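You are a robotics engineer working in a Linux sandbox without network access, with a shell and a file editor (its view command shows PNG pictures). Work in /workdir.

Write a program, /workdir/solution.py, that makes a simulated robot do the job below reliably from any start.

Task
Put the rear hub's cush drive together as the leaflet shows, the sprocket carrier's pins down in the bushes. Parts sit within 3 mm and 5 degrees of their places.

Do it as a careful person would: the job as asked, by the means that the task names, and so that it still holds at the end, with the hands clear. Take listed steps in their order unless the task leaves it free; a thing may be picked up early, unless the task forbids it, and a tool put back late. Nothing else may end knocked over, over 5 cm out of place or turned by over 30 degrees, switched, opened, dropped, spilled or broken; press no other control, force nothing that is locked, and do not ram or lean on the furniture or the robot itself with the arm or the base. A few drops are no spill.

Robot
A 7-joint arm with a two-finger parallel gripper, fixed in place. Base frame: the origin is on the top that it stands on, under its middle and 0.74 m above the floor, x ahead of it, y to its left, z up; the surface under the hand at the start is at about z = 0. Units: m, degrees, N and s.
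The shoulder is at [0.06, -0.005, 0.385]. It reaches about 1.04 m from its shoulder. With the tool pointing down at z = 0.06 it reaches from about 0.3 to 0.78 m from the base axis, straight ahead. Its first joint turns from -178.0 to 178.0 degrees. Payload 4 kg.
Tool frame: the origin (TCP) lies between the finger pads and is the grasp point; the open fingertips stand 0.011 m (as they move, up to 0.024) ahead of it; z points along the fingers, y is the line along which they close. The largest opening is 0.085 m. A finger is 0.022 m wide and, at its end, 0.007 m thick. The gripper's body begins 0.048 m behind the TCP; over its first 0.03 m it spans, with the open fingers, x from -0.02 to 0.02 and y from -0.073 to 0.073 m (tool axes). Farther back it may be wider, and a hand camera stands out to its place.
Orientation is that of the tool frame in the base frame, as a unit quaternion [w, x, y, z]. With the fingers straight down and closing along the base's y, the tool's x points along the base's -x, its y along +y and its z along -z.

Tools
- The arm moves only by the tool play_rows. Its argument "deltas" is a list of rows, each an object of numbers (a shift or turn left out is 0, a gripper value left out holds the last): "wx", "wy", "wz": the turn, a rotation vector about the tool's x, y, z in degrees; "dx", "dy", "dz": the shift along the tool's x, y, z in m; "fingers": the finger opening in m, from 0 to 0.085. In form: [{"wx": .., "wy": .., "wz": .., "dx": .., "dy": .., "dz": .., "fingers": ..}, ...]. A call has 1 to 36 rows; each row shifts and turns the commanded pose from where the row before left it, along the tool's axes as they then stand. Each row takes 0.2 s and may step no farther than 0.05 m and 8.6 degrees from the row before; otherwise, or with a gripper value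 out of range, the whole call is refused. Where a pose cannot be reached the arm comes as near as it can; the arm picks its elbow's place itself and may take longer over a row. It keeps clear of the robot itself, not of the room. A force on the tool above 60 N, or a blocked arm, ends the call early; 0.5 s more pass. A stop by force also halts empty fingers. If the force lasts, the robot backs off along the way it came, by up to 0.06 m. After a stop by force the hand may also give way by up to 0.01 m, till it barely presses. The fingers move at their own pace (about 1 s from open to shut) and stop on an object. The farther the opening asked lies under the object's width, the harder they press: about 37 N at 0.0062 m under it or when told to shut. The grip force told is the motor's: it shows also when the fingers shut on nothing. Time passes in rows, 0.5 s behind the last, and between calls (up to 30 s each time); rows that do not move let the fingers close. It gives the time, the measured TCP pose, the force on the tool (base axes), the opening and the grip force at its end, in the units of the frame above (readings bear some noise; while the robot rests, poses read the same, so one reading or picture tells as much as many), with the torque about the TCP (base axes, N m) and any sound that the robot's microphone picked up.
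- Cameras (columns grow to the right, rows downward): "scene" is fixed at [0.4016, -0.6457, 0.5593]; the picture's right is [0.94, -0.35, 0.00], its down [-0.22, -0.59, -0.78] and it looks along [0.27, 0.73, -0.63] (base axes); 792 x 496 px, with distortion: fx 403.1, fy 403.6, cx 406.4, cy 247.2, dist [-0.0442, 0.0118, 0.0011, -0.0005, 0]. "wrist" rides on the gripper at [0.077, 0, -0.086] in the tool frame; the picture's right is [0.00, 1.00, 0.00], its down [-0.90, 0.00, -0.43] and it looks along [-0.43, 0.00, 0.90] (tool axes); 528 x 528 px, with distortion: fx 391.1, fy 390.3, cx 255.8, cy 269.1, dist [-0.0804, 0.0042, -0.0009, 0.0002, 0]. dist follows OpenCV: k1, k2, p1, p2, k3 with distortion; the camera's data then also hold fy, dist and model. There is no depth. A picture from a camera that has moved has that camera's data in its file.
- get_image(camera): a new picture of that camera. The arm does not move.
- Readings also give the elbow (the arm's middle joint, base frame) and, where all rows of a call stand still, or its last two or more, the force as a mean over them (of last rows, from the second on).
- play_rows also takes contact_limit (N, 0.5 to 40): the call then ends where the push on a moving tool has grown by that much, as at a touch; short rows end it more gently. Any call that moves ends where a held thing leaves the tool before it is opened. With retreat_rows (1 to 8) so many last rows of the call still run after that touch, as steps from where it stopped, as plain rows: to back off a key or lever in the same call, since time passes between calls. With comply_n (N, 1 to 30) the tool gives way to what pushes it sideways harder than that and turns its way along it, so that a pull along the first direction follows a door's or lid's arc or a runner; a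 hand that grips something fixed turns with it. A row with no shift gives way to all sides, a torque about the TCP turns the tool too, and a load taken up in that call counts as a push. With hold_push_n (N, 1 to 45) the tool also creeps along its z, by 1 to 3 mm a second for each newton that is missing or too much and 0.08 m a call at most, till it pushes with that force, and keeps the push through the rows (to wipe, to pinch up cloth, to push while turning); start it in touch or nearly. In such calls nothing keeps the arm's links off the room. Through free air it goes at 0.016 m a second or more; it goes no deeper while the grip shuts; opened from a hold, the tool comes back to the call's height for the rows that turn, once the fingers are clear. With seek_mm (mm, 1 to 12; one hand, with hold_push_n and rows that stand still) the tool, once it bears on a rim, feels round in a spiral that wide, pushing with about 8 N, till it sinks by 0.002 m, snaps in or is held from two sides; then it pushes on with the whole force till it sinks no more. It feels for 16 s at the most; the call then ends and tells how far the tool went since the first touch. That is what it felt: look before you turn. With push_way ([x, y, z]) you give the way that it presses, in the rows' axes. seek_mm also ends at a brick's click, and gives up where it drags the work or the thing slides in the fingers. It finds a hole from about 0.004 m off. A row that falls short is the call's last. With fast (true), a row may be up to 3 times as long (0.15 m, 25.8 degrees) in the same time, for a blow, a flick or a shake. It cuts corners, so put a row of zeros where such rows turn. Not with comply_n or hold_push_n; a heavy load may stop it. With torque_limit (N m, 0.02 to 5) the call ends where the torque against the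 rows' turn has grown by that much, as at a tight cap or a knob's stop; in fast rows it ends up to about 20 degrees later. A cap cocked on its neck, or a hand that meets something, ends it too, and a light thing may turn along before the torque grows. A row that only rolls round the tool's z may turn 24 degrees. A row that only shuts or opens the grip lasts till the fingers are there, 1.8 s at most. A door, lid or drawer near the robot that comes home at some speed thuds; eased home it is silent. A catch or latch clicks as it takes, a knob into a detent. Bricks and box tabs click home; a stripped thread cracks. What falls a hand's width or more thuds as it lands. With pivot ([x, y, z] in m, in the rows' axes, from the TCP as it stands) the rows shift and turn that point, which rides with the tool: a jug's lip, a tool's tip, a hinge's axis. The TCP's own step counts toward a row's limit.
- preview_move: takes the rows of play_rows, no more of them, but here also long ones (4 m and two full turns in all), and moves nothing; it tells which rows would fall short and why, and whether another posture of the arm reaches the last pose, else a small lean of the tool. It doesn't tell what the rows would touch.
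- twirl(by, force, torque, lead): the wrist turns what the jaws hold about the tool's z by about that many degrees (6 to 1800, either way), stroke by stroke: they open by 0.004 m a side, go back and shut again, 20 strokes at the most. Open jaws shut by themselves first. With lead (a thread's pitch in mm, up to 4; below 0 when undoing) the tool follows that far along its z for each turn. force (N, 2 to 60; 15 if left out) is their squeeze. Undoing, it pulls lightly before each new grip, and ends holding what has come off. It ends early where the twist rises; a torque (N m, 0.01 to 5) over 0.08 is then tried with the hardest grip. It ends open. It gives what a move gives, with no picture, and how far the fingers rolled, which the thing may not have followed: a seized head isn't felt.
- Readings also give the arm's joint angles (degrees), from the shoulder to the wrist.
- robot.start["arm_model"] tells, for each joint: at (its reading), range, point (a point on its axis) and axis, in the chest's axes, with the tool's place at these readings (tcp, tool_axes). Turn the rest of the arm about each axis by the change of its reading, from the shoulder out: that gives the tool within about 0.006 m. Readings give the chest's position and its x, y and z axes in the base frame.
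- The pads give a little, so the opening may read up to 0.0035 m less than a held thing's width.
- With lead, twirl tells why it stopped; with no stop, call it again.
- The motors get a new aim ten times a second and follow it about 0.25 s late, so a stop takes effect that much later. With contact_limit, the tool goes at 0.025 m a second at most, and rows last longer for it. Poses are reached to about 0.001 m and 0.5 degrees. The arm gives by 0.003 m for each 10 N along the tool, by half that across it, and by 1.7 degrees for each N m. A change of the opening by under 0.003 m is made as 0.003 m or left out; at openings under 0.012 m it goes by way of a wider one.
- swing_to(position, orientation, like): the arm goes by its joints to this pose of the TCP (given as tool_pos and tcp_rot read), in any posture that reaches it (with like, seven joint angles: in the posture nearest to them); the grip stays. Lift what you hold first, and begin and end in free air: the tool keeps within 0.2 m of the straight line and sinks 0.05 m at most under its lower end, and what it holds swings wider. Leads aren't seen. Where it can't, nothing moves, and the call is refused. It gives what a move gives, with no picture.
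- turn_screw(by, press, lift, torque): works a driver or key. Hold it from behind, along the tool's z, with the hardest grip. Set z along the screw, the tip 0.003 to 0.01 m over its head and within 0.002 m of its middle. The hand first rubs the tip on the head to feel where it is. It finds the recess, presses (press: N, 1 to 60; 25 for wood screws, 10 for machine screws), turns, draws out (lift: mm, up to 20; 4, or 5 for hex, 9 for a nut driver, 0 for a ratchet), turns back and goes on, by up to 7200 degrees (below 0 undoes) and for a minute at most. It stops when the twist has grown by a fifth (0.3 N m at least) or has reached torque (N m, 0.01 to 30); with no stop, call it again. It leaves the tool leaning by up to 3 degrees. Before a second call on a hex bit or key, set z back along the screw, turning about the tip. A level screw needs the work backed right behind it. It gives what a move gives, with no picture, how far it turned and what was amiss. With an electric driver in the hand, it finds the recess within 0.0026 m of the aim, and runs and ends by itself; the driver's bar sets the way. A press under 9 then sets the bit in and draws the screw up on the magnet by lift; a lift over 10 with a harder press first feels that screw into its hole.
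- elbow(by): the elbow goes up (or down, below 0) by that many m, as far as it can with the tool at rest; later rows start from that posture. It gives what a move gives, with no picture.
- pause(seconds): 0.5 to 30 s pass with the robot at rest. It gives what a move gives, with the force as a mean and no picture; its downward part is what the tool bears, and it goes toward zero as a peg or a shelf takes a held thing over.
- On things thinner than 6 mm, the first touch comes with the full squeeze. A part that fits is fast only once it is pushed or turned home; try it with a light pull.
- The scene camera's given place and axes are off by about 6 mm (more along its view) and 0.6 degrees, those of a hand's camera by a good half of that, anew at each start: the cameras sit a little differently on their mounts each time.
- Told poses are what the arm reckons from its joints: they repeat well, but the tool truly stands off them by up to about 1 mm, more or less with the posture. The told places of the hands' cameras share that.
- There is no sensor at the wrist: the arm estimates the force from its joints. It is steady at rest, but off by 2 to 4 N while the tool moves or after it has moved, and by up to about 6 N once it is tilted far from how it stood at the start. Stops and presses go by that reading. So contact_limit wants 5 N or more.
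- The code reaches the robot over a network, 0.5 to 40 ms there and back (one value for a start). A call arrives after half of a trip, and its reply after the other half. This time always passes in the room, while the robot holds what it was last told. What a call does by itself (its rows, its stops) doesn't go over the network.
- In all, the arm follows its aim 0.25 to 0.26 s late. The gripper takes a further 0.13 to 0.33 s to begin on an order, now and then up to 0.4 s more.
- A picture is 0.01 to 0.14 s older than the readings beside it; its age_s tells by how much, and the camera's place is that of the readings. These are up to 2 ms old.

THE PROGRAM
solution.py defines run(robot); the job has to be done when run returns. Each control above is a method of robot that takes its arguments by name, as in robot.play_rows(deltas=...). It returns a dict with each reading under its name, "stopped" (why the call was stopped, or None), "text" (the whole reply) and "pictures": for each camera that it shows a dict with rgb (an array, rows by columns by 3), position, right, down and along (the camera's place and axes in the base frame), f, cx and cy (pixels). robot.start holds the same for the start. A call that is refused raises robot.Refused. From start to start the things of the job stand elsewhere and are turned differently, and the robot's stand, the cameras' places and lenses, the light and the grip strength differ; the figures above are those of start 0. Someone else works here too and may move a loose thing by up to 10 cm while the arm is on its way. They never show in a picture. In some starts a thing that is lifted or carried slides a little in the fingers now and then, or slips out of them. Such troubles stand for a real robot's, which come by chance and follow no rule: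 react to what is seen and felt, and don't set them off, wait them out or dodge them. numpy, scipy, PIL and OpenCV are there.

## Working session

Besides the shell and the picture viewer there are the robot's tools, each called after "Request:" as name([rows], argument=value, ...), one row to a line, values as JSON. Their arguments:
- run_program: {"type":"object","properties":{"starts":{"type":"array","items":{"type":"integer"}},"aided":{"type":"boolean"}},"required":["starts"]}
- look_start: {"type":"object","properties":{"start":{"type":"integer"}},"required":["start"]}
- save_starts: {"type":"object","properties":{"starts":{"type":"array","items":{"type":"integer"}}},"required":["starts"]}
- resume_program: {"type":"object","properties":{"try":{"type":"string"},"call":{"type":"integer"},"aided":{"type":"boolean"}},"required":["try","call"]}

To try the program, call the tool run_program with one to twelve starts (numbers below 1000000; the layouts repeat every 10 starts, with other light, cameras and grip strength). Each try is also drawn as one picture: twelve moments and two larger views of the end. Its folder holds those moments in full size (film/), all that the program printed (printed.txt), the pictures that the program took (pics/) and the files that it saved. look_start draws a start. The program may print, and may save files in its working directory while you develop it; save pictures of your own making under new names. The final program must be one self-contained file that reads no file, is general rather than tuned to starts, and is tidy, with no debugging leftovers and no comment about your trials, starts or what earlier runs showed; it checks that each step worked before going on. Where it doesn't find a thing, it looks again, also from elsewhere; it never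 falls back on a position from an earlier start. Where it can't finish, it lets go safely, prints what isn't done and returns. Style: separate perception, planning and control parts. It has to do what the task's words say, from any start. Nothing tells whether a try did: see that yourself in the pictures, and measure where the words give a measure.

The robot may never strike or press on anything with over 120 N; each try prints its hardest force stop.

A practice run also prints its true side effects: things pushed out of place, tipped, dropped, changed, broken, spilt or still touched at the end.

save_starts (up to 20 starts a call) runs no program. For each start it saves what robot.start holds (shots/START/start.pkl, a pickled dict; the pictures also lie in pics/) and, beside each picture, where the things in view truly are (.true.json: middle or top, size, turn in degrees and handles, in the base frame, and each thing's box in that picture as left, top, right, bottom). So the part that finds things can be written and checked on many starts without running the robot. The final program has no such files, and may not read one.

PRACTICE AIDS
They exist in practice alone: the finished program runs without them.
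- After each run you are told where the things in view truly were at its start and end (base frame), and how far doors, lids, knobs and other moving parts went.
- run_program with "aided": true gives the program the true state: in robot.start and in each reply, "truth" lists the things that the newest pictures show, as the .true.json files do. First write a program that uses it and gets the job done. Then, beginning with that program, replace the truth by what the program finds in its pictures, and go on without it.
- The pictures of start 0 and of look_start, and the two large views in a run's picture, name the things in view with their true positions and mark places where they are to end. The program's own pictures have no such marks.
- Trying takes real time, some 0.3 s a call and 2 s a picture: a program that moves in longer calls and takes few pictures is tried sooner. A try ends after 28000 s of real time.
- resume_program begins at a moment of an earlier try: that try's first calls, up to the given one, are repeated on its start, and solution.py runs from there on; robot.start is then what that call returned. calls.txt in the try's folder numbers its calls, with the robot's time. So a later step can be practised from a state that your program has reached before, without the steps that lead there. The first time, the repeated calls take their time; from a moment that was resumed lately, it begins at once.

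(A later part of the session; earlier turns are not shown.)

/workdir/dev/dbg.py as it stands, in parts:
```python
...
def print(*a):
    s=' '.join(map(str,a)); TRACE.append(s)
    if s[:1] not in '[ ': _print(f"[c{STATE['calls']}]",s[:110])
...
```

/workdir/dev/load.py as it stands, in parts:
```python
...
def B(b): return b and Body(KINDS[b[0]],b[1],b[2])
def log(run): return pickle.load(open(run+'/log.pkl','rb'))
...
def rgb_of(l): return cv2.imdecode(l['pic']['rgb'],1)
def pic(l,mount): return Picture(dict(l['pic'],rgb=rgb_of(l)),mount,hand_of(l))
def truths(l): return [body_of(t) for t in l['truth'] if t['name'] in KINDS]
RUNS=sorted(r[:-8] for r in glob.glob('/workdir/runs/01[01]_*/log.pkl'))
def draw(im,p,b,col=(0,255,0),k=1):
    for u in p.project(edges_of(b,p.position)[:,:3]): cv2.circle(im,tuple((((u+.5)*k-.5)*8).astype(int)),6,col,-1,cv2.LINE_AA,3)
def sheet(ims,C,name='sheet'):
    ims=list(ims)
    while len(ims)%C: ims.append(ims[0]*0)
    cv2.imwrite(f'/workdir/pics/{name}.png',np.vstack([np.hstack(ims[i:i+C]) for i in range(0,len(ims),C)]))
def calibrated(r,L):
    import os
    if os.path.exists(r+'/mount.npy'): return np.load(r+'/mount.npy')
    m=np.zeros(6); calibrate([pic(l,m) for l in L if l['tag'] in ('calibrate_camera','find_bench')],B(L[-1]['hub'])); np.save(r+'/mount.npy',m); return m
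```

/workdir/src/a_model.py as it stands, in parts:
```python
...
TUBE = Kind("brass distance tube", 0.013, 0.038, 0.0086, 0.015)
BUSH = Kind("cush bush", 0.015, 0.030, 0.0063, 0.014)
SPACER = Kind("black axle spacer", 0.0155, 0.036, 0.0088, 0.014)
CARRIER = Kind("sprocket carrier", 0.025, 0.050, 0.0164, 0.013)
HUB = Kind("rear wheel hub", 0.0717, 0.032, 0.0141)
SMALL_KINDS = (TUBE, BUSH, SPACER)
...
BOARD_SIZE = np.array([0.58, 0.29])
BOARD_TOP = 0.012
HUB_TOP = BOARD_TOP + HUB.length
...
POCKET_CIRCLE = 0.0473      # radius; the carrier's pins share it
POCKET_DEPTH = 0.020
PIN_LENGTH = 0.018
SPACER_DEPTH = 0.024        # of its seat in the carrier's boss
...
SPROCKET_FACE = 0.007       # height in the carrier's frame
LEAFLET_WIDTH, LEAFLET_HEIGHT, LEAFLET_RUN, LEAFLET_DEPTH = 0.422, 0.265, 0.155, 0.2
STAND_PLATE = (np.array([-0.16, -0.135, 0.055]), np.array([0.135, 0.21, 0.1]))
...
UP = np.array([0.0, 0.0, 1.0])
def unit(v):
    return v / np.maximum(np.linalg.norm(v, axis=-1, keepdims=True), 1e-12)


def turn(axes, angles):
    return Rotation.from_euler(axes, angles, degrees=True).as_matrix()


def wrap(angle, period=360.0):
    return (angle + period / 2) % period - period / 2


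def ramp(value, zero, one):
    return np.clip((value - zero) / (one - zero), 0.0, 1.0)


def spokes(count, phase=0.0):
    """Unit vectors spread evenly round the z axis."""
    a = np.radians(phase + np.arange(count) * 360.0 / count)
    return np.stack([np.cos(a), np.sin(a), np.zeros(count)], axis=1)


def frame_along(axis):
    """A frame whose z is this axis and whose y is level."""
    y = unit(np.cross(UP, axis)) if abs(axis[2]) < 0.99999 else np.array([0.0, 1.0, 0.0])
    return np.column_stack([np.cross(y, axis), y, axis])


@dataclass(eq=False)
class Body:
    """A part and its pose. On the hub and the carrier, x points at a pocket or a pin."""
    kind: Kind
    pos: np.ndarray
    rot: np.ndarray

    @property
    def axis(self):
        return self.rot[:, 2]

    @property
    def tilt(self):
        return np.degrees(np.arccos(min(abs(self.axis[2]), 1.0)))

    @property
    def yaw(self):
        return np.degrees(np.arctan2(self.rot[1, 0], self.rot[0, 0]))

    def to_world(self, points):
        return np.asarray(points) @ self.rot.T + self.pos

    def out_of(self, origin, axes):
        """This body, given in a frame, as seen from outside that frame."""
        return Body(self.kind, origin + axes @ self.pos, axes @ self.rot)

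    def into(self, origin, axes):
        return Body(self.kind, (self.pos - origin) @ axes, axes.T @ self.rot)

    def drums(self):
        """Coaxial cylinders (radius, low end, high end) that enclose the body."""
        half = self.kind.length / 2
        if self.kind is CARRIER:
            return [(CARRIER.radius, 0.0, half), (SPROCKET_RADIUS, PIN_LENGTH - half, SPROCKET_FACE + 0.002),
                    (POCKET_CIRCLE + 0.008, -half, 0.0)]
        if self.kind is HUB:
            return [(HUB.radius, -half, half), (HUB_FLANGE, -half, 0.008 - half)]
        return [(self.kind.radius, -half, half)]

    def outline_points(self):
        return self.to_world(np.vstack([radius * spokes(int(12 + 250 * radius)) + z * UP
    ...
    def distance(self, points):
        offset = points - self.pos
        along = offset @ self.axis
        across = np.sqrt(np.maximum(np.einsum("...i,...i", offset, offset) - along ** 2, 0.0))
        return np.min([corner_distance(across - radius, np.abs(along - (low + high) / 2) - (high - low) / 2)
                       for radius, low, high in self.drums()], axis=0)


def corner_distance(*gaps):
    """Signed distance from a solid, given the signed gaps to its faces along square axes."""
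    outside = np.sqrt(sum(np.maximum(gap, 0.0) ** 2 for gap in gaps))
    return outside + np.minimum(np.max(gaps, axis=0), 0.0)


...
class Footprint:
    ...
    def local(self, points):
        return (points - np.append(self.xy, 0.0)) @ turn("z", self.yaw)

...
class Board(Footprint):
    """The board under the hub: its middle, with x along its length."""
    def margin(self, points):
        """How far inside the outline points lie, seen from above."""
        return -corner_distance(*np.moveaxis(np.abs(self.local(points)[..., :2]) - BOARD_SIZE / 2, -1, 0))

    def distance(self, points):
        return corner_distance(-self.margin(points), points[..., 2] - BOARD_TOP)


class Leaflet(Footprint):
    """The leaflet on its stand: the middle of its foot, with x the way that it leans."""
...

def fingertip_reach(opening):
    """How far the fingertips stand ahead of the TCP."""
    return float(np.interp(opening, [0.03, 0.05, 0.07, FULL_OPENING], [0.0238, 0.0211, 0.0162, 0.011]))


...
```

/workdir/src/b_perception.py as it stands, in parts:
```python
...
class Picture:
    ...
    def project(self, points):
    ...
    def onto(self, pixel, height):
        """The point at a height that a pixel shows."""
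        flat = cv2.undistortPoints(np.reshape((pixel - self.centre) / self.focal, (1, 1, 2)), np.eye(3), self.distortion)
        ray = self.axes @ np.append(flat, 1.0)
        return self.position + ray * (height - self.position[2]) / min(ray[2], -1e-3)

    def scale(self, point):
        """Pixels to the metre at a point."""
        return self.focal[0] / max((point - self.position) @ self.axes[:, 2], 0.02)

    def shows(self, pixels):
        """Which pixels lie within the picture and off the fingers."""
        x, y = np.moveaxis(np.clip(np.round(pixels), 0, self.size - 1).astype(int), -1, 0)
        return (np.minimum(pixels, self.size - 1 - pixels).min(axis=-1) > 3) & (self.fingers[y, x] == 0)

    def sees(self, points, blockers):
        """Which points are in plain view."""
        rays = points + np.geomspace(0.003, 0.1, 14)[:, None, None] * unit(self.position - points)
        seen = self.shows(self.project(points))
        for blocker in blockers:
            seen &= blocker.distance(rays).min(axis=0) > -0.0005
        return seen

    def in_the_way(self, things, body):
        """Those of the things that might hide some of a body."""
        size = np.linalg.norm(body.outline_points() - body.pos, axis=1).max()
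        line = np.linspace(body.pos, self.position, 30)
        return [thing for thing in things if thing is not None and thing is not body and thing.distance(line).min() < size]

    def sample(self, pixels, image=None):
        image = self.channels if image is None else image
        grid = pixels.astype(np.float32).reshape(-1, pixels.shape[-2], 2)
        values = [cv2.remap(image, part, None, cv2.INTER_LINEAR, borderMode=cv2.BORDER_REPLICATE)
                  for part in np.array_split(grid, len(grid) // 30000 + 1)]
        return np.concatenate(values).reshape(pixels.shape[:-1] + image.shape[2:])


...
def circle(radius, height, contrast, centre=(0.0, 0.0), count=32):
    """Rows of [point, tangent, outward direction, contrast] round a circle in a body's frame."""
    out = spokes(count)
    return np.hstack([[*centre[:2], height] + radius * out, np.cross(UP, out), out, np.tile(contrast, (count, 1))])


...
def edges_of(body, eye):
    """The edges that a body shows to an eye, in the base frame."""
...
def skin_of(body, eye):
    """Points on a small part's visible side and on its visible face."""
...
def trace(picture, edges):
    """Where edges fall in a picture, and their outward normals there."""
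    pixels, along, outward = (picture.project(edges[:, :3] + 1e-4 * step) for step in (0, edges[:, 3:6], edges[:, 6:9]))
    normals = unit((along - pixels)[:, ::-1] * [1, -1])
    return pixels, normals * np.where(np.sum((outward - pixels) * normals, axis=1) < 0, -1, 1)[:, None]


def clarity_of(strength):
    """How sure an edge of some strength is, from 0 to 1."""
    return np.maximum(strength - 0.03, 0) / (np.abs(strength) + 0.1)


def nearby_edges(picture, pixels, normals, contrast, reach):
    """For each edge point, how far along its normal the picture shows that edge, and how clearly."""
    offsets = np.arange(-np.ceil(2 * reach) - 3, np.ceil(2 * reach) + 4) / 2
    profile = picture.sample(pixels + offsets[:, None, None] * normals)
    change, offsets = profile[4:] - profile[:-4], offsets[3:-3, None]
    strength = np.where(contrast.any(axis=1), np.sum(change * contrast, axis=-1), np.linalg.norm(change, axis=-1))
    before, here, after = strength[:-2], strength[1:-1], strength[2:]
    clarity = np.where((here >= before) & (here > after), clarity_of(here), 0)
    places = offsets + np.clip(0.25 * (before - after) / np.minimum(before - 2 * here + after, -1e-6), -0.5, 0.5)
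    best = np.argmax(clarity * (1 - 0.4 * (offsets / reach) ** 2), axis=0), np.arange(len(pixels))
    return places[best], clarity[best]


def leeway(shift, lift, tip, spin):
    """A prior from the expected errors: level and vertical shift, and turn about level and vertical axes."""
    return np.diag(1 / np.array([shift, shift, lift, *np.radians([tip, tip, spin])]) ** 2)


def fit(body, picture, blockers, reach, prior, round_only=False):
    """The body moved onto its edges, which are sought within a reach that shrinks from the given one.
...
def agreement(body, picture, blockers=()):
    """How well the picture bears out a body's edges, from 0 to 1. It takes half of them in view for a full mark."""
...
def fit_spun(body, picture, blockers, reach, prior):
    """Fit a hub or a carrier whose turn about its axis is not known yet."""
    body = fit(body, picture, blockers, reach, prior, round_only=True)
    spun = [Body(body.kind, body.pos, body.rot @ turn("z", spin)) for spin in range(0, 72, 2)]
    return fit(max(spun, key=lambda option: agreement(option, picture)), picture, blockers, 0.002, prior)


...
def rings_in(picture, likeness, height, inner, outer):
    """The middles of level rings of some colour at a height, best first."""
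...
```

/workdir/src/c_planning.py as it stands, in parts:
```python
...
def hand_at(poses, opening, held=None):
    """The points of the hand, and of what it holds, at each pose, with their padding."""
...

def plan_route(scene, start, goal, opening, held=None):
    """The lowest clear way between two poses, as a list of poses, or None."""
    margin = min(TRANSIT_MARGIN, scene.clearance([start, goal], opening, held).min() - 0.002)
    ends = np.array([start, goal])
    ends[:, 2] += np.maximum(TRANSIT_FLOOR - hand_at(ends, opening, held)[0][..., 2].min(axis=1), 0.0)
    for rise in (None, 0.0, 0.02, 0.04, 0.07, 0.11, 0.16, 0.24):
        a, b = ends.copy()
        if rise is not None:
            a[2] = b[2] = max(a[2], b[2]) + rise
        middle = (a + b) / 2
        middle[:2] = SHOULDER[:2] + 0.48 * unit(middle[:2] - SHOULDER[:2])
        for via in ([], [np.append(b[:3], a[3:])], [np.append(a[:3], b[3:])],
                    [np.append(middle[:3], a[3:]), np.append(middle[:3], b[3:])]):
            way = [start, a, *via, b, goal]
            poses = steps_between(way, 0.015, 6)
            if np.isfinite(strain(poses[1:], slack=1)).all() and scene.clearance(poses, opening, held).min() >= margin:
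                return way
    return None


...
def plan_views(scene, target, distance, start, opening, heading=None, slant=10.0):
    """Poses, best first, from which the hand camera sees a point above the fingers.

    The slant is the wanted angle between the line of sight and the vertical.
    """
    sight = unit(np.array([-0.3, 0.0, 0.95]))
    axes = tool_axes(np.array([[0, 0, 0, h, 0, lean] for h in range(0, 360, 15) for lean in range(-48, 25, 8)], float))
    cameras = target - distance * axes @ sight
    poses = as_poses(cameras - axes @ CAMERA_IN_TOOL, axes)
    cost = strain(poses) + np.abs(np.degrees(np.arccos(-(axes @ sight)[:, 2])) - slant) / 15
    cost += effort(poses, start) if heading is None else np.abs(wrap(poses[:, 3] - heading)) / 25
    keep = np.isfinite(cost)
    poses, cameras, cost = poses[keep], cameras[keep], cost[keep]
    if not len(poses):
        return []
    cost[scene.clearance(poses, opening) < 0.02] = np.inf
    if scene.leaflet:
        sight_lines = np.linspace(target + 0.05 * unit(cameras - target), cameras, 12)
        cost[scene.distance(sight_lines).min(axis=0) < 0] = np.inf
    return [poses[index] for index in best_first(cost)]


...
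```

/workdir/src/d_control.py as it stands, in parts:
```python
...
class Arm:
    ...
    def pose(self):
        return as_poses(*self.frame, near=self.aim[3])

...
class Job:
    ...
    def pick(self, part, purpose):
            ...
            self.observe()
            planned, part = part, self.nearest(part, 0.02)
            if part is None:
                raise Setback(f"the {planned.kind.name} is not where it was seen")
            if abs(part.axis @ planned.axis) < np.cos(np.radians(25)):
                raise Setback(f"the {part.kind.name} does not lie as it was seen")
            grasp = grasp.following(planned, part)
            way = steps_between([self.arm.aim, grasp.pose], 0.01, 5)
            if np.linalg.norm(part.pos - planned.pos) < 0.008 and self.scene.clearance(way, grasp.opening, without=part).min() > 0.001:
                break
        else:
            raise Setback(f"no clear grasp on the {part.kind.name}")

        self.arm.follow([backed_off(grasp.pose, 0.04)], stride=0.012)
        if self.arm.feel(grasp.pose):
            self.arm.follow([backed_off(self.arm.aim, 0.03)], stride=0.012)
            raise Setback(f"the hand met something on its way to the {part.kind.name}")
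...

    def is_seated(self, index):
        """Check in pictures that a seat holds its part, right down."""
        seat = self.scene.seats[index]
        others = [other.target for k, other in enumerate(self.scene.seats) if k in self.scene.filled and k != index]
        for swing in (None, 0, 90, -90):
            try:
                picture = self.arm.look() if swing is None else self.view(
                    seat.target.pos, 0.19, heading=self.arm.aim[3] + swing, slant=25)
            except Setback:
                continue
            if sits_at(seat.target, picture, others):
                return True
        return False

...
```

```bash
cd /workdir && python3 - <<'E'
p='src/c_planning.py'; s=open(p).read()
a=s.index("@dataclass(eq=False)\nclass Seat"); b=s.index("def plan_route")
s=s[:a]+'''def room_at(scene, points, without=None, berth=0.0):
    """Distance of points from the nearest obstacle; parts count as wider by the berth."""
    low, high = STAND_PLATE
    gaps = [points[..., 2] - (0.0 if scene.board else LEAFLET_HEIGHT),
            corner_distance(*np.moveaxis(np.abs(points - (low + high) / 2) - (high - low) / 2, -1, 0))]
    if scene.board:
        gaps.append(scene.board.distance(points))
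    if scene.leaflet:
        gaps += [scene.leaflet.distance(points) - 0.002, LEAFLET_DEPTH - scene.leaflet.local(points)[..., 0]]
    gap = np.min(gaps, axis=0)
    low_down = points[..., 2] < 0.16
    for body in scene.bodies(without):
        gap[low_down] = np.minimum(gap[low_down], body.distance(points[low_down]) - berth)
    return gap


def clearance(scene, poses, opening, held=None, without=None, berth=0.0):
    """The least room round the hand, and round what it holds, at each pose."""
    poses, room = np.atleast_2d(poses), []
    for some in np.array_split(poses, len(poses) // 100 + 1):
        points, padding = hand_at(some, opening, held)
        room.append((room_at(scene, points, without, berth) - padding).min(axis=1))
    return np.concatenate(room)


'''+s[b:]
s=s.replace("scene.clearance(","clearance(scene, ").replace("scene.distance(","room_at(scene, ")
open(p,'w').write(s)
p='src/d_control.py'; s=open(p).read()
s=s.replace("self.scene.clearance(","clearance(self.scene, ")
open(p,'w').write(s)

p='src/a_model.py'; s=open(p).read()
s=s.replace("def fingertip_reach",'''@dataclass(eq=False)
class Seat:
    """Where a part is to end, and the height at which it begins to go in."""
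    target: Body
    mouth: float

    def holds(self, part, within=0.004):
        target = self.target
        return (part.kind is target.kind and np.linalg.norm(part.pos - target.pos) < within and part.tilt < 8
                and (part.kind is not CARRIER or abs(wrap(part.yaw - target.yaw, 72)) < 5))


def seats_of(hub):
    """The seats, in the leaflet's order."""
    def seat(kind, xy, foot, mouth):
        return Seat(Body(kind, np.append(xy, foot + kind.length / 2), turn("z", hub.yaw)), mouth)

    floor = HUB_TOP - POCKET_DEPTH
    bush_top = floor + BUSH.length
    boss_top = bush_top - PIN_LENGTH + CARRIER.length
    return [seat(TUBE, hub.pos[:2], floor, HUB_TOP),
            *[seat(BUSH, p[:2], floor, HUB_TOP) for p in hub.to_world(POCKET_CIRCLE * spokes(5))],
            seat(CARRIER, hub.pos[:2], bush_top - PIN_LENGTH, bush_top),
            seat(SPACER, hub.pos[:2], boss_top - SPACER_DEPTH, boss_top)]


class Scene:
    """What is known to stand on the bench."""

    def __init__(self):
        self.hub = self.board = self.leaflet = None
        self.loose = []
        self.filled = set()     # indices into the seats

    @property
    def seats(self):
        return seats_of(self.hub)

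    def fitted(self):
        return [seat.target for index, seat in enumerate(self.seats) if index in self.filled] if self.hub else []

    def bodies(self, without=None):
        return [body for body in [self.hub, *self.fitted(), *self.loose] if body is not None and body is not without]

    def solids(self, without=None):
        return [thing for thing in (self.board, self.leaflet) if thing] + self.bodies(without)


def fingertip_reach''')
s=s.replace('''    def to_world(self, points):
        return np.asarray(points) @ self.rot.T + self.pos
''','''    @property
    def half_height(self):
        tilt = np.radians(self.tilt)
        return self.kind.radius * np.sin(tilt) + self.kind.length / 2 * np.cos(tilt)

    def to_world(self, points):
        return np.asarray(points) @ self.rot.T + self.pos
''')
open(p,'w').write(s)

p='src/b_perception.py'; s=open(p).read()
s+='''

# --- the loose parts ------------------------------------------------------------

def colour_match(part, picture, blockers):
    """How well a small part's colours show where it is supposed to be, from 0 to 1."""
    def colour(points):
        pixels = picture.project(points[picture.sees(points, picture.in_the_way(blockers, part))])
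        return np.median(picture.sample(pixels), axis=0) if len(pixels) > 2 else None

    side, face = map(colour, skin_of(part, picture.position))
    ring = picture.project(part.pos) + 0.035 * picture.scale(part.pos) * spokes(24)[:, :2]
    shown = [seen for seen in (side, face) if seen is not None]
    if not shown or not picture.shows(ring).any():
        return 0.0
    around = np.median(picture.sample(ring[picture.shows(ring)])[:, 0])
    brass = np.mean([min(ramp(yellow - red, 0.08, 0.18), ramp(yellow, 0.22, 0.36)) for _, red, yellow in shown])
    if part.kind is TUBE:
        return brass
    if part.kind is SPACER:
        return (1 - brass) * np.prod([ramp(around - seen[0], 0.4, 0.75) for seen in shown])
    if face is None:
        return ramp(around - side[0], 0.9, 0.6) * ramp(side[2], 0.24, 0.14)
    return (1 - brass) * ramp(around - face[0], 0.35, 0.7) * (1.0 if side is None else ramp(side[0] - face[0], 0.0, 0.25))


def edge_maps(patch):
    """How clearly a patch shows an edge, for 3 sorts of contrast and 16 outward directions."""
    dx, dy = (cv2.Sobel(patch, cv2.CV_32F, *order, scale=0.25) for order in ((1, 0), (0, 1)))
    change = np.array([c * dx + s * dy for c, s, _ in spokes(16).astype(np.float32)])
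    strength = np.stack([change[..., 0], np.linalg.norm(change, axis=-1), change[..., 2]])
    clarity = clarity_of(strength - 0.8 * np.abs(np.roll(strength, 4, axis=1)))
    return np.array([[cv2.dilate(one, cv2.getStructuringElement(cv2.MORPH_CROSS, (3, 3))) for one in sort] for sort in clarity])


def rough_matches(picture, spot, attitudes):
    """Slide the outlines of the small parts round a spot. Yields each kind's best as (part, pixel)."""
    half, slide = 40, 16
    middle, zoom = picture.project(spot), 650 / picture.scale(spot)
    grid = middle + np.stack(np.meshgrid(*[np.arange(-half - 0.25, half + 0.5, 0.5)] * 2), axis=-1) / zoom
    patch = cv2.resize(picture.sample(grid), None, fx=0.5, fy=0.5, interpolation=cv2.INTER_AREA)
    maps = edge_maps(patch) * picture.shows(grid[::2, ::2])
    if np.sum(maps[1, :, 12:-12, 12:-12].max(axis=0) > 0.45) < 100:
        return
    windows = np.lib.stride_tricks.sliding_window_view(maps, (2 * slide + 1,) * 2, axis=(2, 3))
    kinds = SMALL_KINDS if np.sum(patch[..., 2] - patch[..., 1] > 0.18) > 40 else (BUSH, SPACER)
    for kind in kinds:
        matches = []
        for rot in attitudes:
            part = Body(kind, spot, rot)
            edges = edges_of(part, picture.position)
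            pixels, normals = trace(picture, edges)
            x, y = np.clip(np.round((pixels - middle) * zoom).astype(int) + half - slide, 0, 2 * (half - slide)).T
            contrast = edges[:, 9:]
            sort = np.where(contrast.any(axis=1), np.abs(contrast).argmax(axis=1), 1)
            direction = np.round(np.arctan2(*normals.T[::-1]) * 8 / np.pi).astype(int) + 8 * (contrast.sum(axis=1) < 0)
            _, score, _, best = cv2.minMaxLoc(windows[sort, direction % 16, y, x].mean(axis=0))
            matches.append((score, part, middle + (np.array(best) - slide) / zoom))
        lying = max(matches[1:], key=lambda match: match[0])
        yield from (match[1:] for match in (matches[0], lying) if match[0] > 0.24)


def resting_prior(part):
    """The leeway of a part that rests on the board or the bench, else that of one in any pose."""
    foot = part.pos[2] - part.half_height
    if min(abs(foot), abs(foot - BOARD_TOP)) < 0.002 and abs(wrap(part.tilt, 90)) < 1:
        return leeway(0.005, 0.0003, 0.01, 10)
    return leeway(0.005, 0.005, 8, 8)


def placements(part, pixel, picture, board):
    """A part that shows at a pixel, as it could rest on the board or on the bench beside it."""
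    for floor in (BOARD_TOP, 0.0):
        pos = picture.onto(pixel, floor + part.half_height)
        if board.margin(pos) > -0.004 if floor else board.margin(pos) < -0.006:
            yield replace(part, pos=pos)


def find_small_parts(picture, scene, on_top):
    """Candidates for the small parts on the board and the bench, or on top of the hub and the carrier."""
    large = [body for body in scene.bodies() if body.kind not in SMALL_KINDS]
    steps = [np.arange(-side / 2 - 0.26, side / 2 + 0.27, 0.04) for side in BOARD_SIZE]
    spots = scene.board.to_world(list(product(*steps, [0.022])))
    inside = np.min([np.linalg.norm(spots[:, :2] - body.pos[:2], axis=1) for body in large], axis=0)
    spots = spots[inside < 0.1] + 0.035 * UP if on_top else spots[inside > 0.07]
    spots = spots[(np.linalg.norm(spots - picture.position, axis=1) < 0.6) & picture.sees(spots, [scene.leaflet] * bool(scene.leaflet))]
    attitudes = [np.eye(3)] + [frame_along(axis) for axis in spokes(24)[:12]]
    if on_top:
        attitudes += [frame_along(unit(axis + rise * UP)) for axis in spokes(12) for rise in (0.6, 1.7)]
    for spot in spots:
        for part, pixel in rough_matches(picture, spot, attitudes):
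            if on_top:
                yield from (fit(replace(part, pos=picture.onto(pixel, height)), picture, [], 0.003, leeway(0.01, 0.01, 15, 15))
                            for height in (0.042, 0.06, 0.08))
            else:
                yield from (fit(guess, picture, large, 0.003, resting_prior(guess))
                            for guess in placements(part, pixel, picture, scene.board))


def find_carrier(picture, scene):
    """Candidates for the carrier, found by its yellow sprocket."""
    _, red, yellow = np.moveaxis(picture.channels, -1, 0)
    leaning = [np.eye(3)] + [Rotation.from_rotvec(15 * axis, degrees=True).as_matrix() for axis in spokes(6)]
    for centre in rings_in(picture, ramp(yellow - red, 0.12, 0.25), 0.05, 0.05, 0.075):
        if scene.board.margin(centre) < -0.2 or not picture.sees(centre[None], [scene.leaflet] * bool(scene.leaflet))[0]:
            continue
        for rot, height in product(leaning, (0.044, 0.07)):
            guess = Body(CARRIER, picture.onto(picture.project(centre), height) - SPROCKET_FACE * rot[:, 2], rot)
            carrier = fit_spun(guess, picture, [], 0.008, leeway(0.01, 0.01, 5, 5))
            yield carrier
            if agreement(carrier, picture) > 0.42:
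                return


def belief(part, picture, blockers):
    """How sure a picture is of a part, by its edges and its colours."""
    return agreement(part, picture, blockers) * (1.0 if part.kind is CARRIER else colour_match(part, picture, blockers))
'''
open(p,'w').write(s)
E
cat >> dev/load.py <<'E'
def scene_of(r,L,l):
    s=Scene(); hub=B(L[-1]['hub']); lay=json.load(open('/workdir/dev/layouts.json'))[int(r[-1])]
    s.hub=hub; s.board=Board(hub.pos[:2]+[.035,0],90); lf=[t for t in lay if 'leaflet' in t['name']][0]
    s.leaflet=Leaflet(np.array(lf['centre'][:2])-[.094,0],lf['yaw']+90); s.filled=set(l['filled']); return s
E
cat > /tmp/t8.py <<'E'
exec(open('/workdir/dev/load.py').read())
out=[]
for r in RUNS[int(sys.argv[1])::2]:
    L=log(r); m=calibrated(r,L)
    for i,l in enumerate(L):
        if l['held'] or (l['tag']=='is_seated' and i%2): continue
        p=pic(l,m); T=[b for b in truths(l) if b.kind is not HUB]; s=scene_of(r,L,l)
        t0=time.time(); cs=list(find_carrier(p,s)); t1=time.time()
        s.loose=[b for b in T if b.kind is CARRIER and np.linalg.norm(b.pos[:2]-s.hub.pos[:2])>.01]
        C=list(find_small_parts(p,s,False)); blk=s.solids()
        C=[(c,agreement(c,p,blk),colour_match(c,p,blk)) for c in C]+[(c,agreement(c,p),1) for c in cs]
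        vis=[p.sees(edges_of(b,p.position)[:,:3],[x for x in [s.board,s.leaflet,s.hub]+T if x is not b]).mean() for b in T]
        pk=lambda b:(b.kind.name,b.pos,b.rot)
        out.append((r,i,l['tag'],p.position,[(pk(c),a,k) for c,a,k in C],[(pk(b),v) for b,v in zip(T,vis)],t1-t0,time.time()-t1,s.hub.pos))
pickle.dump(out,open(f'/tmp/det{sys.argv[1]}.pkl','wb'))
E
export OMP_NUM_THREADS=1 OPENBLAS_NUM_THREADS=1; time (python3 /tmp/t8.py 0 & python3 /tmp/t8.py 1; wait)
cat > /tmp/t9.py <<'E'
exec(open('/workdir/dev/load.py').read())
D=pickle.load(open('/tmp/det0.pkl','rb'))+pickle.load(open('/tmp/det1.pkl','rb'))
print('time',np.percentile([d[6] for d in D],[50,90,100]),np.percentile([d[7] for d in D],[50,90,100]),len(D))
good={};bad=[];miss=[]
for r,i,tag,eye,C,T,_,_,hub in D:
    C=sorted([(B(c),a,k) for c,a,k in C],key=lambda c:-c[1]*c[2]); T=[(B(b),v) for b,v in T]; keep=[]
    px=lambda a,b:np.linalg.norm(np.cross(unit(a.pos-eye),b.pos-eye))
    for c in C:
        if all((c[0].kind is CARRIER)!=(k[0].kind is CARRIER) or px(c[0],k[0])>.02 for k in keep): keep.append(c)
    same=lambda c,b:c.kind is b.kind and np.linalg.norm(c.pos-b.pos)<.008 and abs(c.axis@b.axis)>.95
    for c,a,k in keep:
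        if any(same(c,b) for b,v in T): good.setdefault((c.kind.name,c.tilt>45),[]).append(a*k)
        elif a*k>.2: bad.append((round(a*k,2),r[-3:],i,tag,c.kind.name[:6],c.pos,round(c.tilt),round(k,2),'d',np.linalg.norm(c.pos-eye).round(2),[(b.kind.name[:6],round(b.tilt),((c.pos-b.pos)*1e3).round(),round(v,2)) for b,v in T if np.linalg.norm(c.pos-b.pos)<.03]))
    for b,v in T:
        if v>.8 and np.linalg.norm(b.pos-eye)<.58 and (b.kind is CARRIER or np.linalg.norm(b.pos[:2]-hub[:2])>.07) and not any(same(c,b) and a*k>.25 for c,a,k in keep): miss.append((r[-3:],i,tag,b.kind.name[:6],b.pos,round(b.tilt),round(v,2),np.linalg.norm(b.pos-eye).round(2),[(round(a,2),round(k,2)) for c,a,k in C if same(c,b)][:1]))
for k,v in good.items(): print(k,len(v),np.percentile(v,[0,5,25,50,95]).round(2))
print('BAD',len(bad))
for b in sorted(bad,key=lambda b:-b[0])[:25]: print(*b)
print('MISS',len(miss))
for b in miss[:25]: print(*b)
E
python3 /tmp/t9.py | sed 's/np.float64//g;s/array//g'
```

```text
time [0.005 0.579 0.681] [1.127 2.779 5.098] 242
('black axle spacer', np.False_) 55 [0.23 0.5  0.55 0.59 0.72]
('cush bush', np.True_) 54 [0.32 0.36 0.48 0.53 0.69]
('cush bush', np.False_) 176 [0.04 0.48 0.57 0.61 0.7 ]
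('brass distance tube', np.False_) 33 [0.34 0.38 0.44 0.47 0.55]
('sprocket carrier', np.False_) 47 [0.24 0.27 0.29 0.33 0.43]
('brass distance tube', np.True_) 7 [0.22 0.24 0.34 0.41 0.51]
('black axle spacer', np.True_) 7 [0.31 0.33 0.38 0.43 0.54]
BAD 906
0.63 107 41 recover cush b [0.371 0.31  0.015] 90 1.0 d 0.36 []
0.58 rt2 5 calibrate_camera brass  [0.4   0.544 0.019] 0 1.0 d 0.34 [('brass ', 0, ([ 18.,  10., -12.]), (0.8))]
0.58 104 36 pick cush b [0.429 0.231 0.015] 90 1.0 d 0.28 []
0.58 108 14 pick cush b [0.39  0.56  0.015] 90 1.0 d 0.32 []
0.58 108 32 is_seated black  [0.12 0.4  0.03] 0 1.0 d 0.2 [('cush b', 0, ([ 3., -3., -9.]), (0.8))]
0.57 108 10 pick cush b [0.39  0.626 0.015] 90 1.0 d 0.24 []
0.56 rt2 22 pick cush b [0.101 0.664 0.027] 90 1.0 d 0.17 []
0.56 101 7 pick cush b [0.472 0.65  0.015] 90 1.0 d 0.22 []
0.55 103 24 recover cush b [0.241 0.499 0.027] 90 1.0 d 0.3 []
0.54 109 7 pick cush b [0.324 0.481 0.027] 90 1.0 d 0.21 []
0.54 104 1 find_bench cush b [0.193 0.496 0.027] 90 1.0 d 0.52 []
0.53 103 37 pick black  [0.228 0.976 0.015] 90 1.0 d 0.36 []
0.53 107 38 is_seated black  [0.173 0.432 0.03 ] 0 1.0 d 0.2 [('cush b', 0, ([ 3., -3., -9.]), (0.8))]
0.53 104 29 pick cush b [0.264 0.972 0.015] 90 0.9 d 0.35 []
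0.52 103 0 find_bench cush b [0.224 0.491 0.027] 90 1.0 d 0.56 []
0.52 103 24 recover cush b [0.485 0.627 0.015] 90 1.0 d 0.33 []
0.52 107 29 pick cush b [0.305 1.021 0.015] 90 1.0 d 0.34 []
0.52 109 0 find_bench cush b [0.226 0.54  0.027] 90 1.0 d 0.55 []
0.52 104 29 pick cush b [0.395 0.971 0.015] 90 1.0 d 0.34 []
0.52 108 0 find_bench cush b [0.127 0.489 0.027] 90 1.0 d 0.56 []
0.52 108 1 find_bench cush b [0.142 0.494 0.027] 90 1.0 d 0.56 []
0.51 rt2 0 find_bench cush b [0.14  0.42  0.027] 90 1.0 d 0.55 []
0.51 107 1 find_bench cush b [0.371 0.311 0.015] 90 1.0 d 0.58 []
0.51 109 6 search cush b [0.489 0.565 0.015] 90 1.0 d 0.43 []
0.51 109 41 pick cush b [0.489 0.363 0.015] 90 1.0 d 0.26 []
MISS 10
rt2 26 pick cush b [0.419 0.704 0.015] 90 0.89 0.51 [((0.49), np.float32(1.0))]
107 0 find_bench brass  [0.311 0.344 0.031] 0 1.0 0.52 [((0.39), np.float32(0.0))]
109 15 pick cush b [0.314 0.69  0.027] 0 1.0 0.19 [((0.63), np.float32(0.31))]
101 7 pick black  [0.336 0.578 0.03 ] 0 1.0 0.19 [((0.69), np.float32(0.2))]
101 8 pick black  [0.336 0.578 0.03 ] 0 0.88 0.13 [((0.23), np.float32(1.0))]
104 9 pick black  [0.335 0.429 0.03 ] 0 0.81 0.25 [((0.64), np.float32(0.0))]
108 14 pick cush b [0.182 0.567 0.027] 0 1.0 0.19 [((0.68), np.float32(0.18))]
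108 15 pick cush b [0.182 0.567 0.027] 0 1.0 0.14 [((0.67), np.float32(0.36))]
108 33 pick cush b [0.019 0.692 0.015] 90 0.92 0.19 []
108 34 pick cush b [0.019 0.692 0.015] 90 0.89 0.14 []
real	3m52.963s
user	6m22.726s
sys	0m0.693s
```

```bash
cd /workdir && cat >> /tmp/t9.py <<'E'
import random
items=sorted(bad,key=lambda b:-b[0]); items=items[:int(sys.argv[2])][::int(sys.argv[3])] if len(sys.argv)>1 else []
ims=[];cache={}
for b in sorted(items,key=lambda b:b[1]):
    r=[x for x in RUNS if x.endswith(b[1])][0]
    if r not in cache: cache={r:log(r)}
    L=cache[r]; l=L[b[2]]; p=pic(l,calibrated(r,L)); d=[d for d in D if d[0]==r and d[1]==b[2]][0]; c=[B(c) for c,a,k in d[4] if np.allclose(c[1],b[5])][0]
    u=p.project(c.pos); k=160/(.08*p.scale(c.pos)); M=np.array([[k,0,80-k*u[0]],[0,k,80-k*u[1]]])
    im=cv2.warpAffine(rgb_of(l)[...,::-1],M,(160,160),flags=cv2.INTER_CUBIC)
    for q in p.project(edges_of(c,p.position)[:,:3]): cv2.circle(im,tuple((((q-u)*k+80)*8).astype(int)),4,(0,255,0),-1,cv2.LINE_AA,3)
    cv2.putText(im,f"{b[0]:.2f} {b[4][:5]} {b[1]}/{b[2]}",(2,12),0,.38,(0,0,255),1); ims.append(im)
if ims: sheet(ims,10)
E
python3 /tmp/t9.py x 250 5 >/dev/null
```

```text
(no output)
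```

View /workdir/pics/sheet.png

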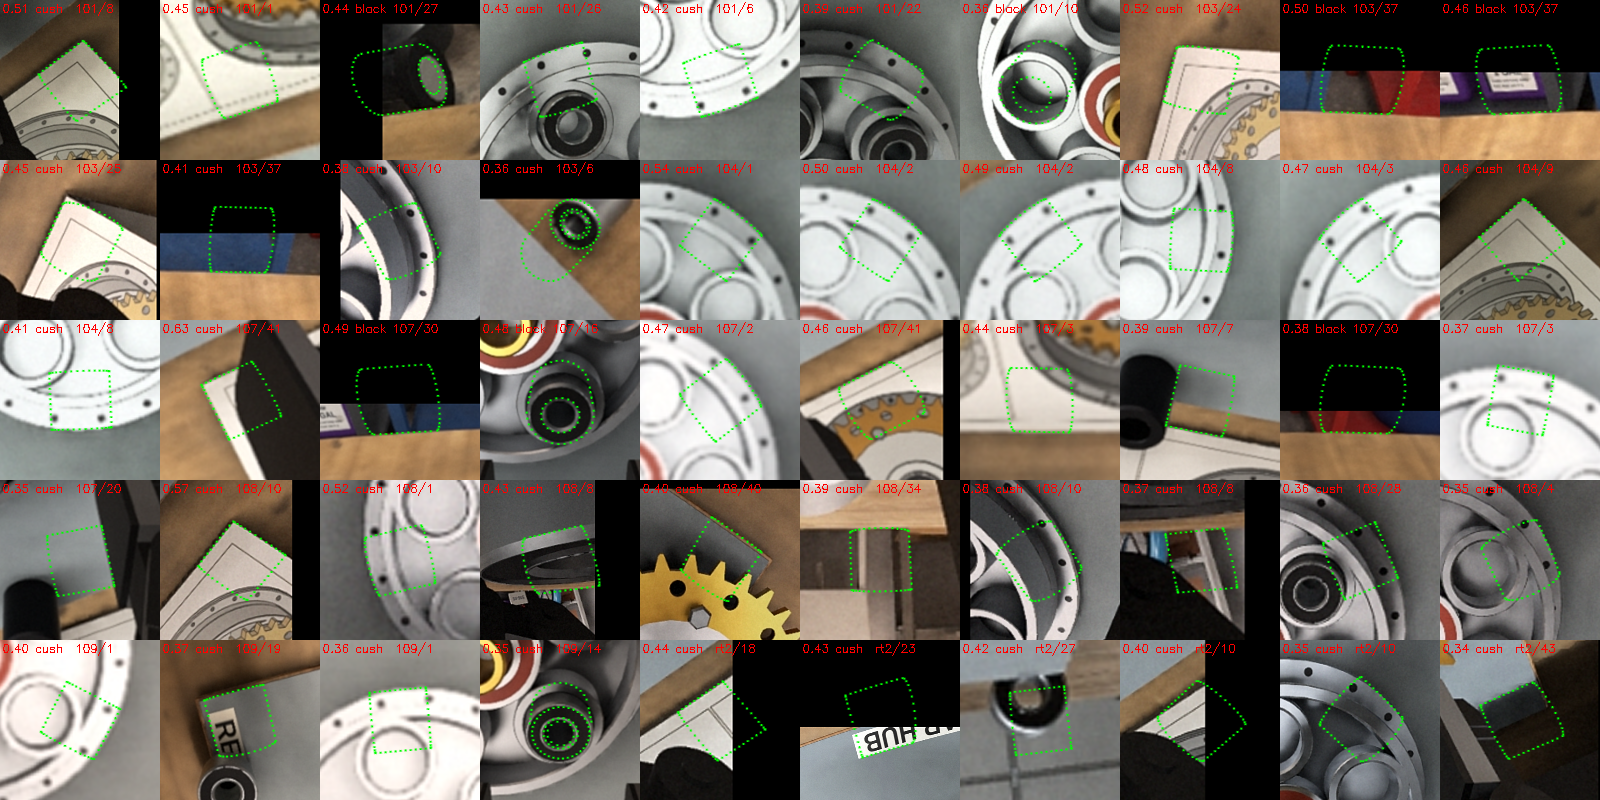

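```bash
cd /workdir && python3 - <<'E'
p='src/b_perception.py'; s=open(p).read()
a=s.index("def nearby_edges"); b=s.index("def leeway")
s=s[:a]+'''def nearby_edges(picture, pixels, normals, contrast, reach):
    """For each edge point, how far along its normal the picture shows that edge, and how clearly."""
    def size(change):
        return np.where(contrast.any(axis=1), np.sum(change * contrast, axis=-1), np.linalg.norm(change, axis=-1))

    offsets = np.arange(-np.ceil(2 * reach) - 3, np.ceil(2 * reach) + 4) / 2
    left, right = (picture.sample(pixels + offsets[:, None, None] * normals + normals[:, ::-1] * side) for side in ([1, -1], [-1, 1]))
    profile, offsets = (left + right) / 2, offsets[3:-3, None]
    strength = size(profile[4:] - profile[:-4])
    before, here, after = strength[:-2], strength[1:-1], strength[2:]
    clarity = np.where((here >= before) & (here > after), clarity_of(here - 1.5 * np.abs(size(left - right)[3:-3])), 0)
    places = offsets + np.clip(0.25 * (before - after) / np.minimum(before - 2 * here + after, -1e-6), -0.5, 0.5)
    best = np.argmax(clarity * (1 - 0.4 * (offsets / reach) ** 2), axis=0), np.arange(len(pixels))
    return places[best], clarity[best]


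'''+s[b:]
open(p,'w').write(s)
E
cat > /tmp/t10.py <<'E'
exec(open('/workdir/dev/load.py').read())
ims=[]
for r in RUNS[1:4]:
    L=log(r); m=calibrated(r,L)
    for i in (-8,-6) :
        l=L[i]; p=pic(l,m); s=scene_of(r,L,l); c=max(find_carrier(p,s),key=lambda c:agreement(c,p)); t=[b for b in truths(l) if b.kind is CARRIER][0]
        e=edges_of(c,p.position); ms,cl=nearby_edges(p,*trace(p,e),e[:,9:],3); ok=p.sees(e[:,:3],[])&(cl>.2); ms=ms/p.scale(c.pos)*1e3
        print(l['tag'],(c.pos-t.pos)*1e3,round(c.tilt,1),round(wrap(c.yaw-t.yaw,72),1),round(agreement(c,p),2),[(np.median(ms[a:b][ok[a:b]]).round(2).item(),cl[a:b].mean().round(2).item()) for a,b in ((0,32),(32,64),(64,124),(124,244),(244,334))])
        im=rgb_of(l)[...,::-1].copy(); draw(im,p,c); ims.append(im)
sheet(ims,3)
E
python3 /tmp/t10.py
```

```text
pick [ 2.105  0.472 -0.204] 2.6 1.2 0.3 [(0.49, 0.29), (-0.37, 0.76), (-0.03, 0.65), (-0.46, 0.38), (-0.12, 0.38)]Traceback (most recent call last):
  File "/tmp/t10.py", line 6, in <module>
    l=L[i]; p=pic(l,m); s=scene_of(r,L,l); c=max(find_carrier(p,s),key=lambda c:agreement(c,p)); t=[b for b in truths(l) if b.kind is CARRIER][0]
                                             ~~~^^^^^^^^^^^^^^^^^^^^^^^^^^^^^^^^^^^^^^^^^^^^^^^
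ValueError: max() iterable argument is empty
```

View /workdir/pics/sheet.png

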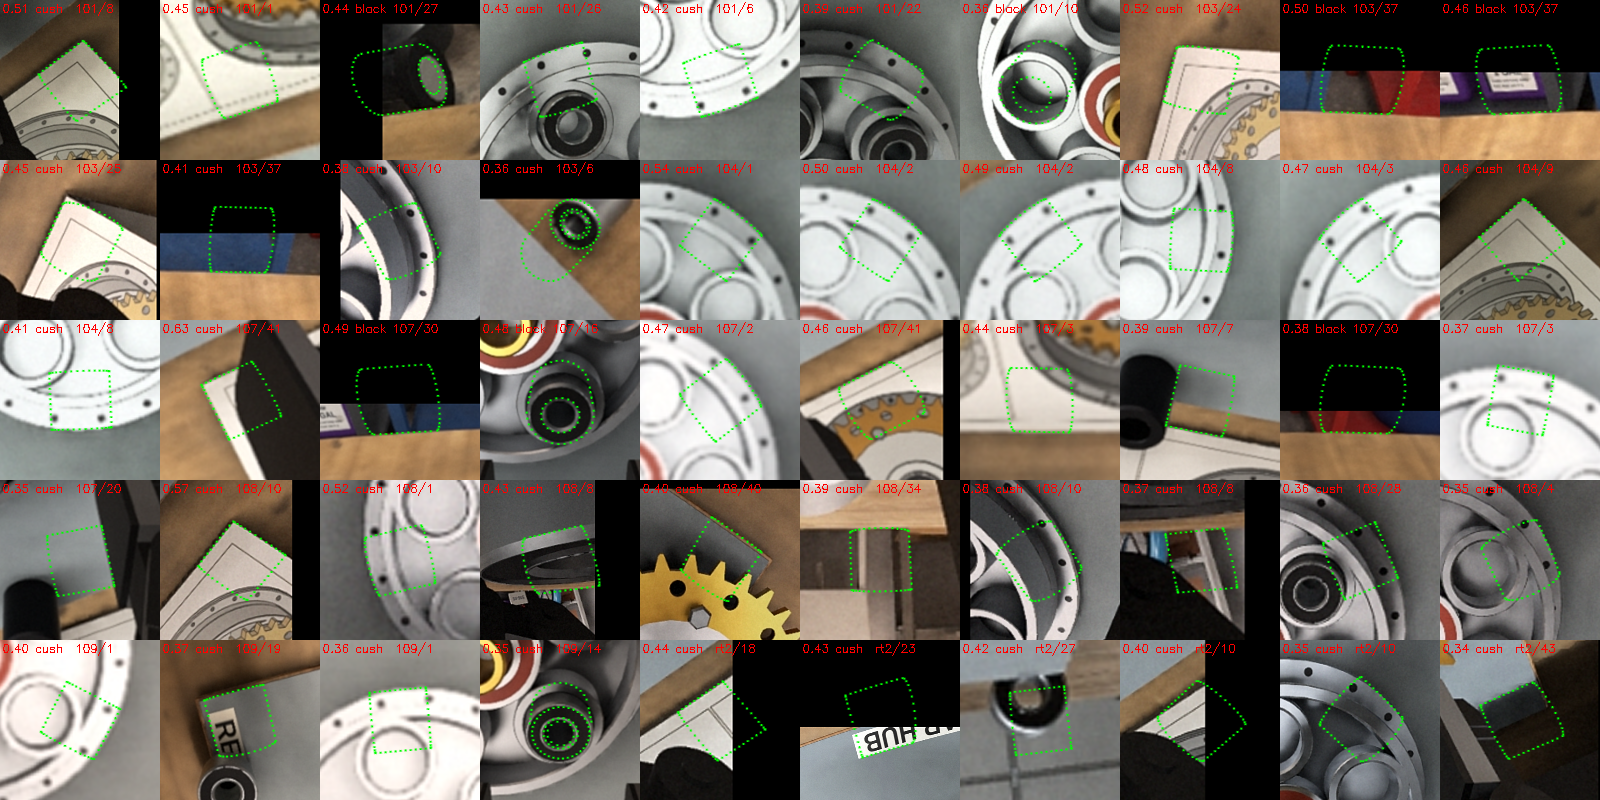

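```bash
cd /workdir && cat > /tmp/t10.py <<'E'
exec(open('/workdir/dev/load.py').read())
ims=[]
for r in (RUNS[1],RUNS[3]):
    L=log(r); m=calibrated(r,L)
    l=L[-8]; p=pic(l,m); t=[b for b in truths(l) if b.kind is CARRIER][0]
    c=fit(t,p,[],.003,leeway(.005,.001,.01,3)); print((c.pos-t.pos)*1e3,c.yaw-t.yaw)
    st=np.arange(-.085,.085,.17/790); X,Y=np.meshgrid(st,st); pts=c.to_world(np.stack([X,Y,0*X+SPROCKET_FACE],-1))
    im=cv2.remap(rgb_of(l)[...,::-1].copy(),p.project(pts).astype(np.float32),None,cv2.INTER_CUBIC)
    for q in p.project(edges_of(c,p.position)[:,:3]):
        w=(p.onto(q,c.pos[2]+SPROCKET_FACE)-c.pos)@c.rot; cv2.circle(im,tuple(((w[:2]+.085)/.17*790).astype(int)),2,(0,255,0),-1)
    ims.append(im)
sheet(ims,2)
E
python3 /tmp/t10.py
```

```text
[1.469 1.068 0.426] 0.9443507892183618
[ 0.872 -0.024  0.215] 0.502814684204612
```

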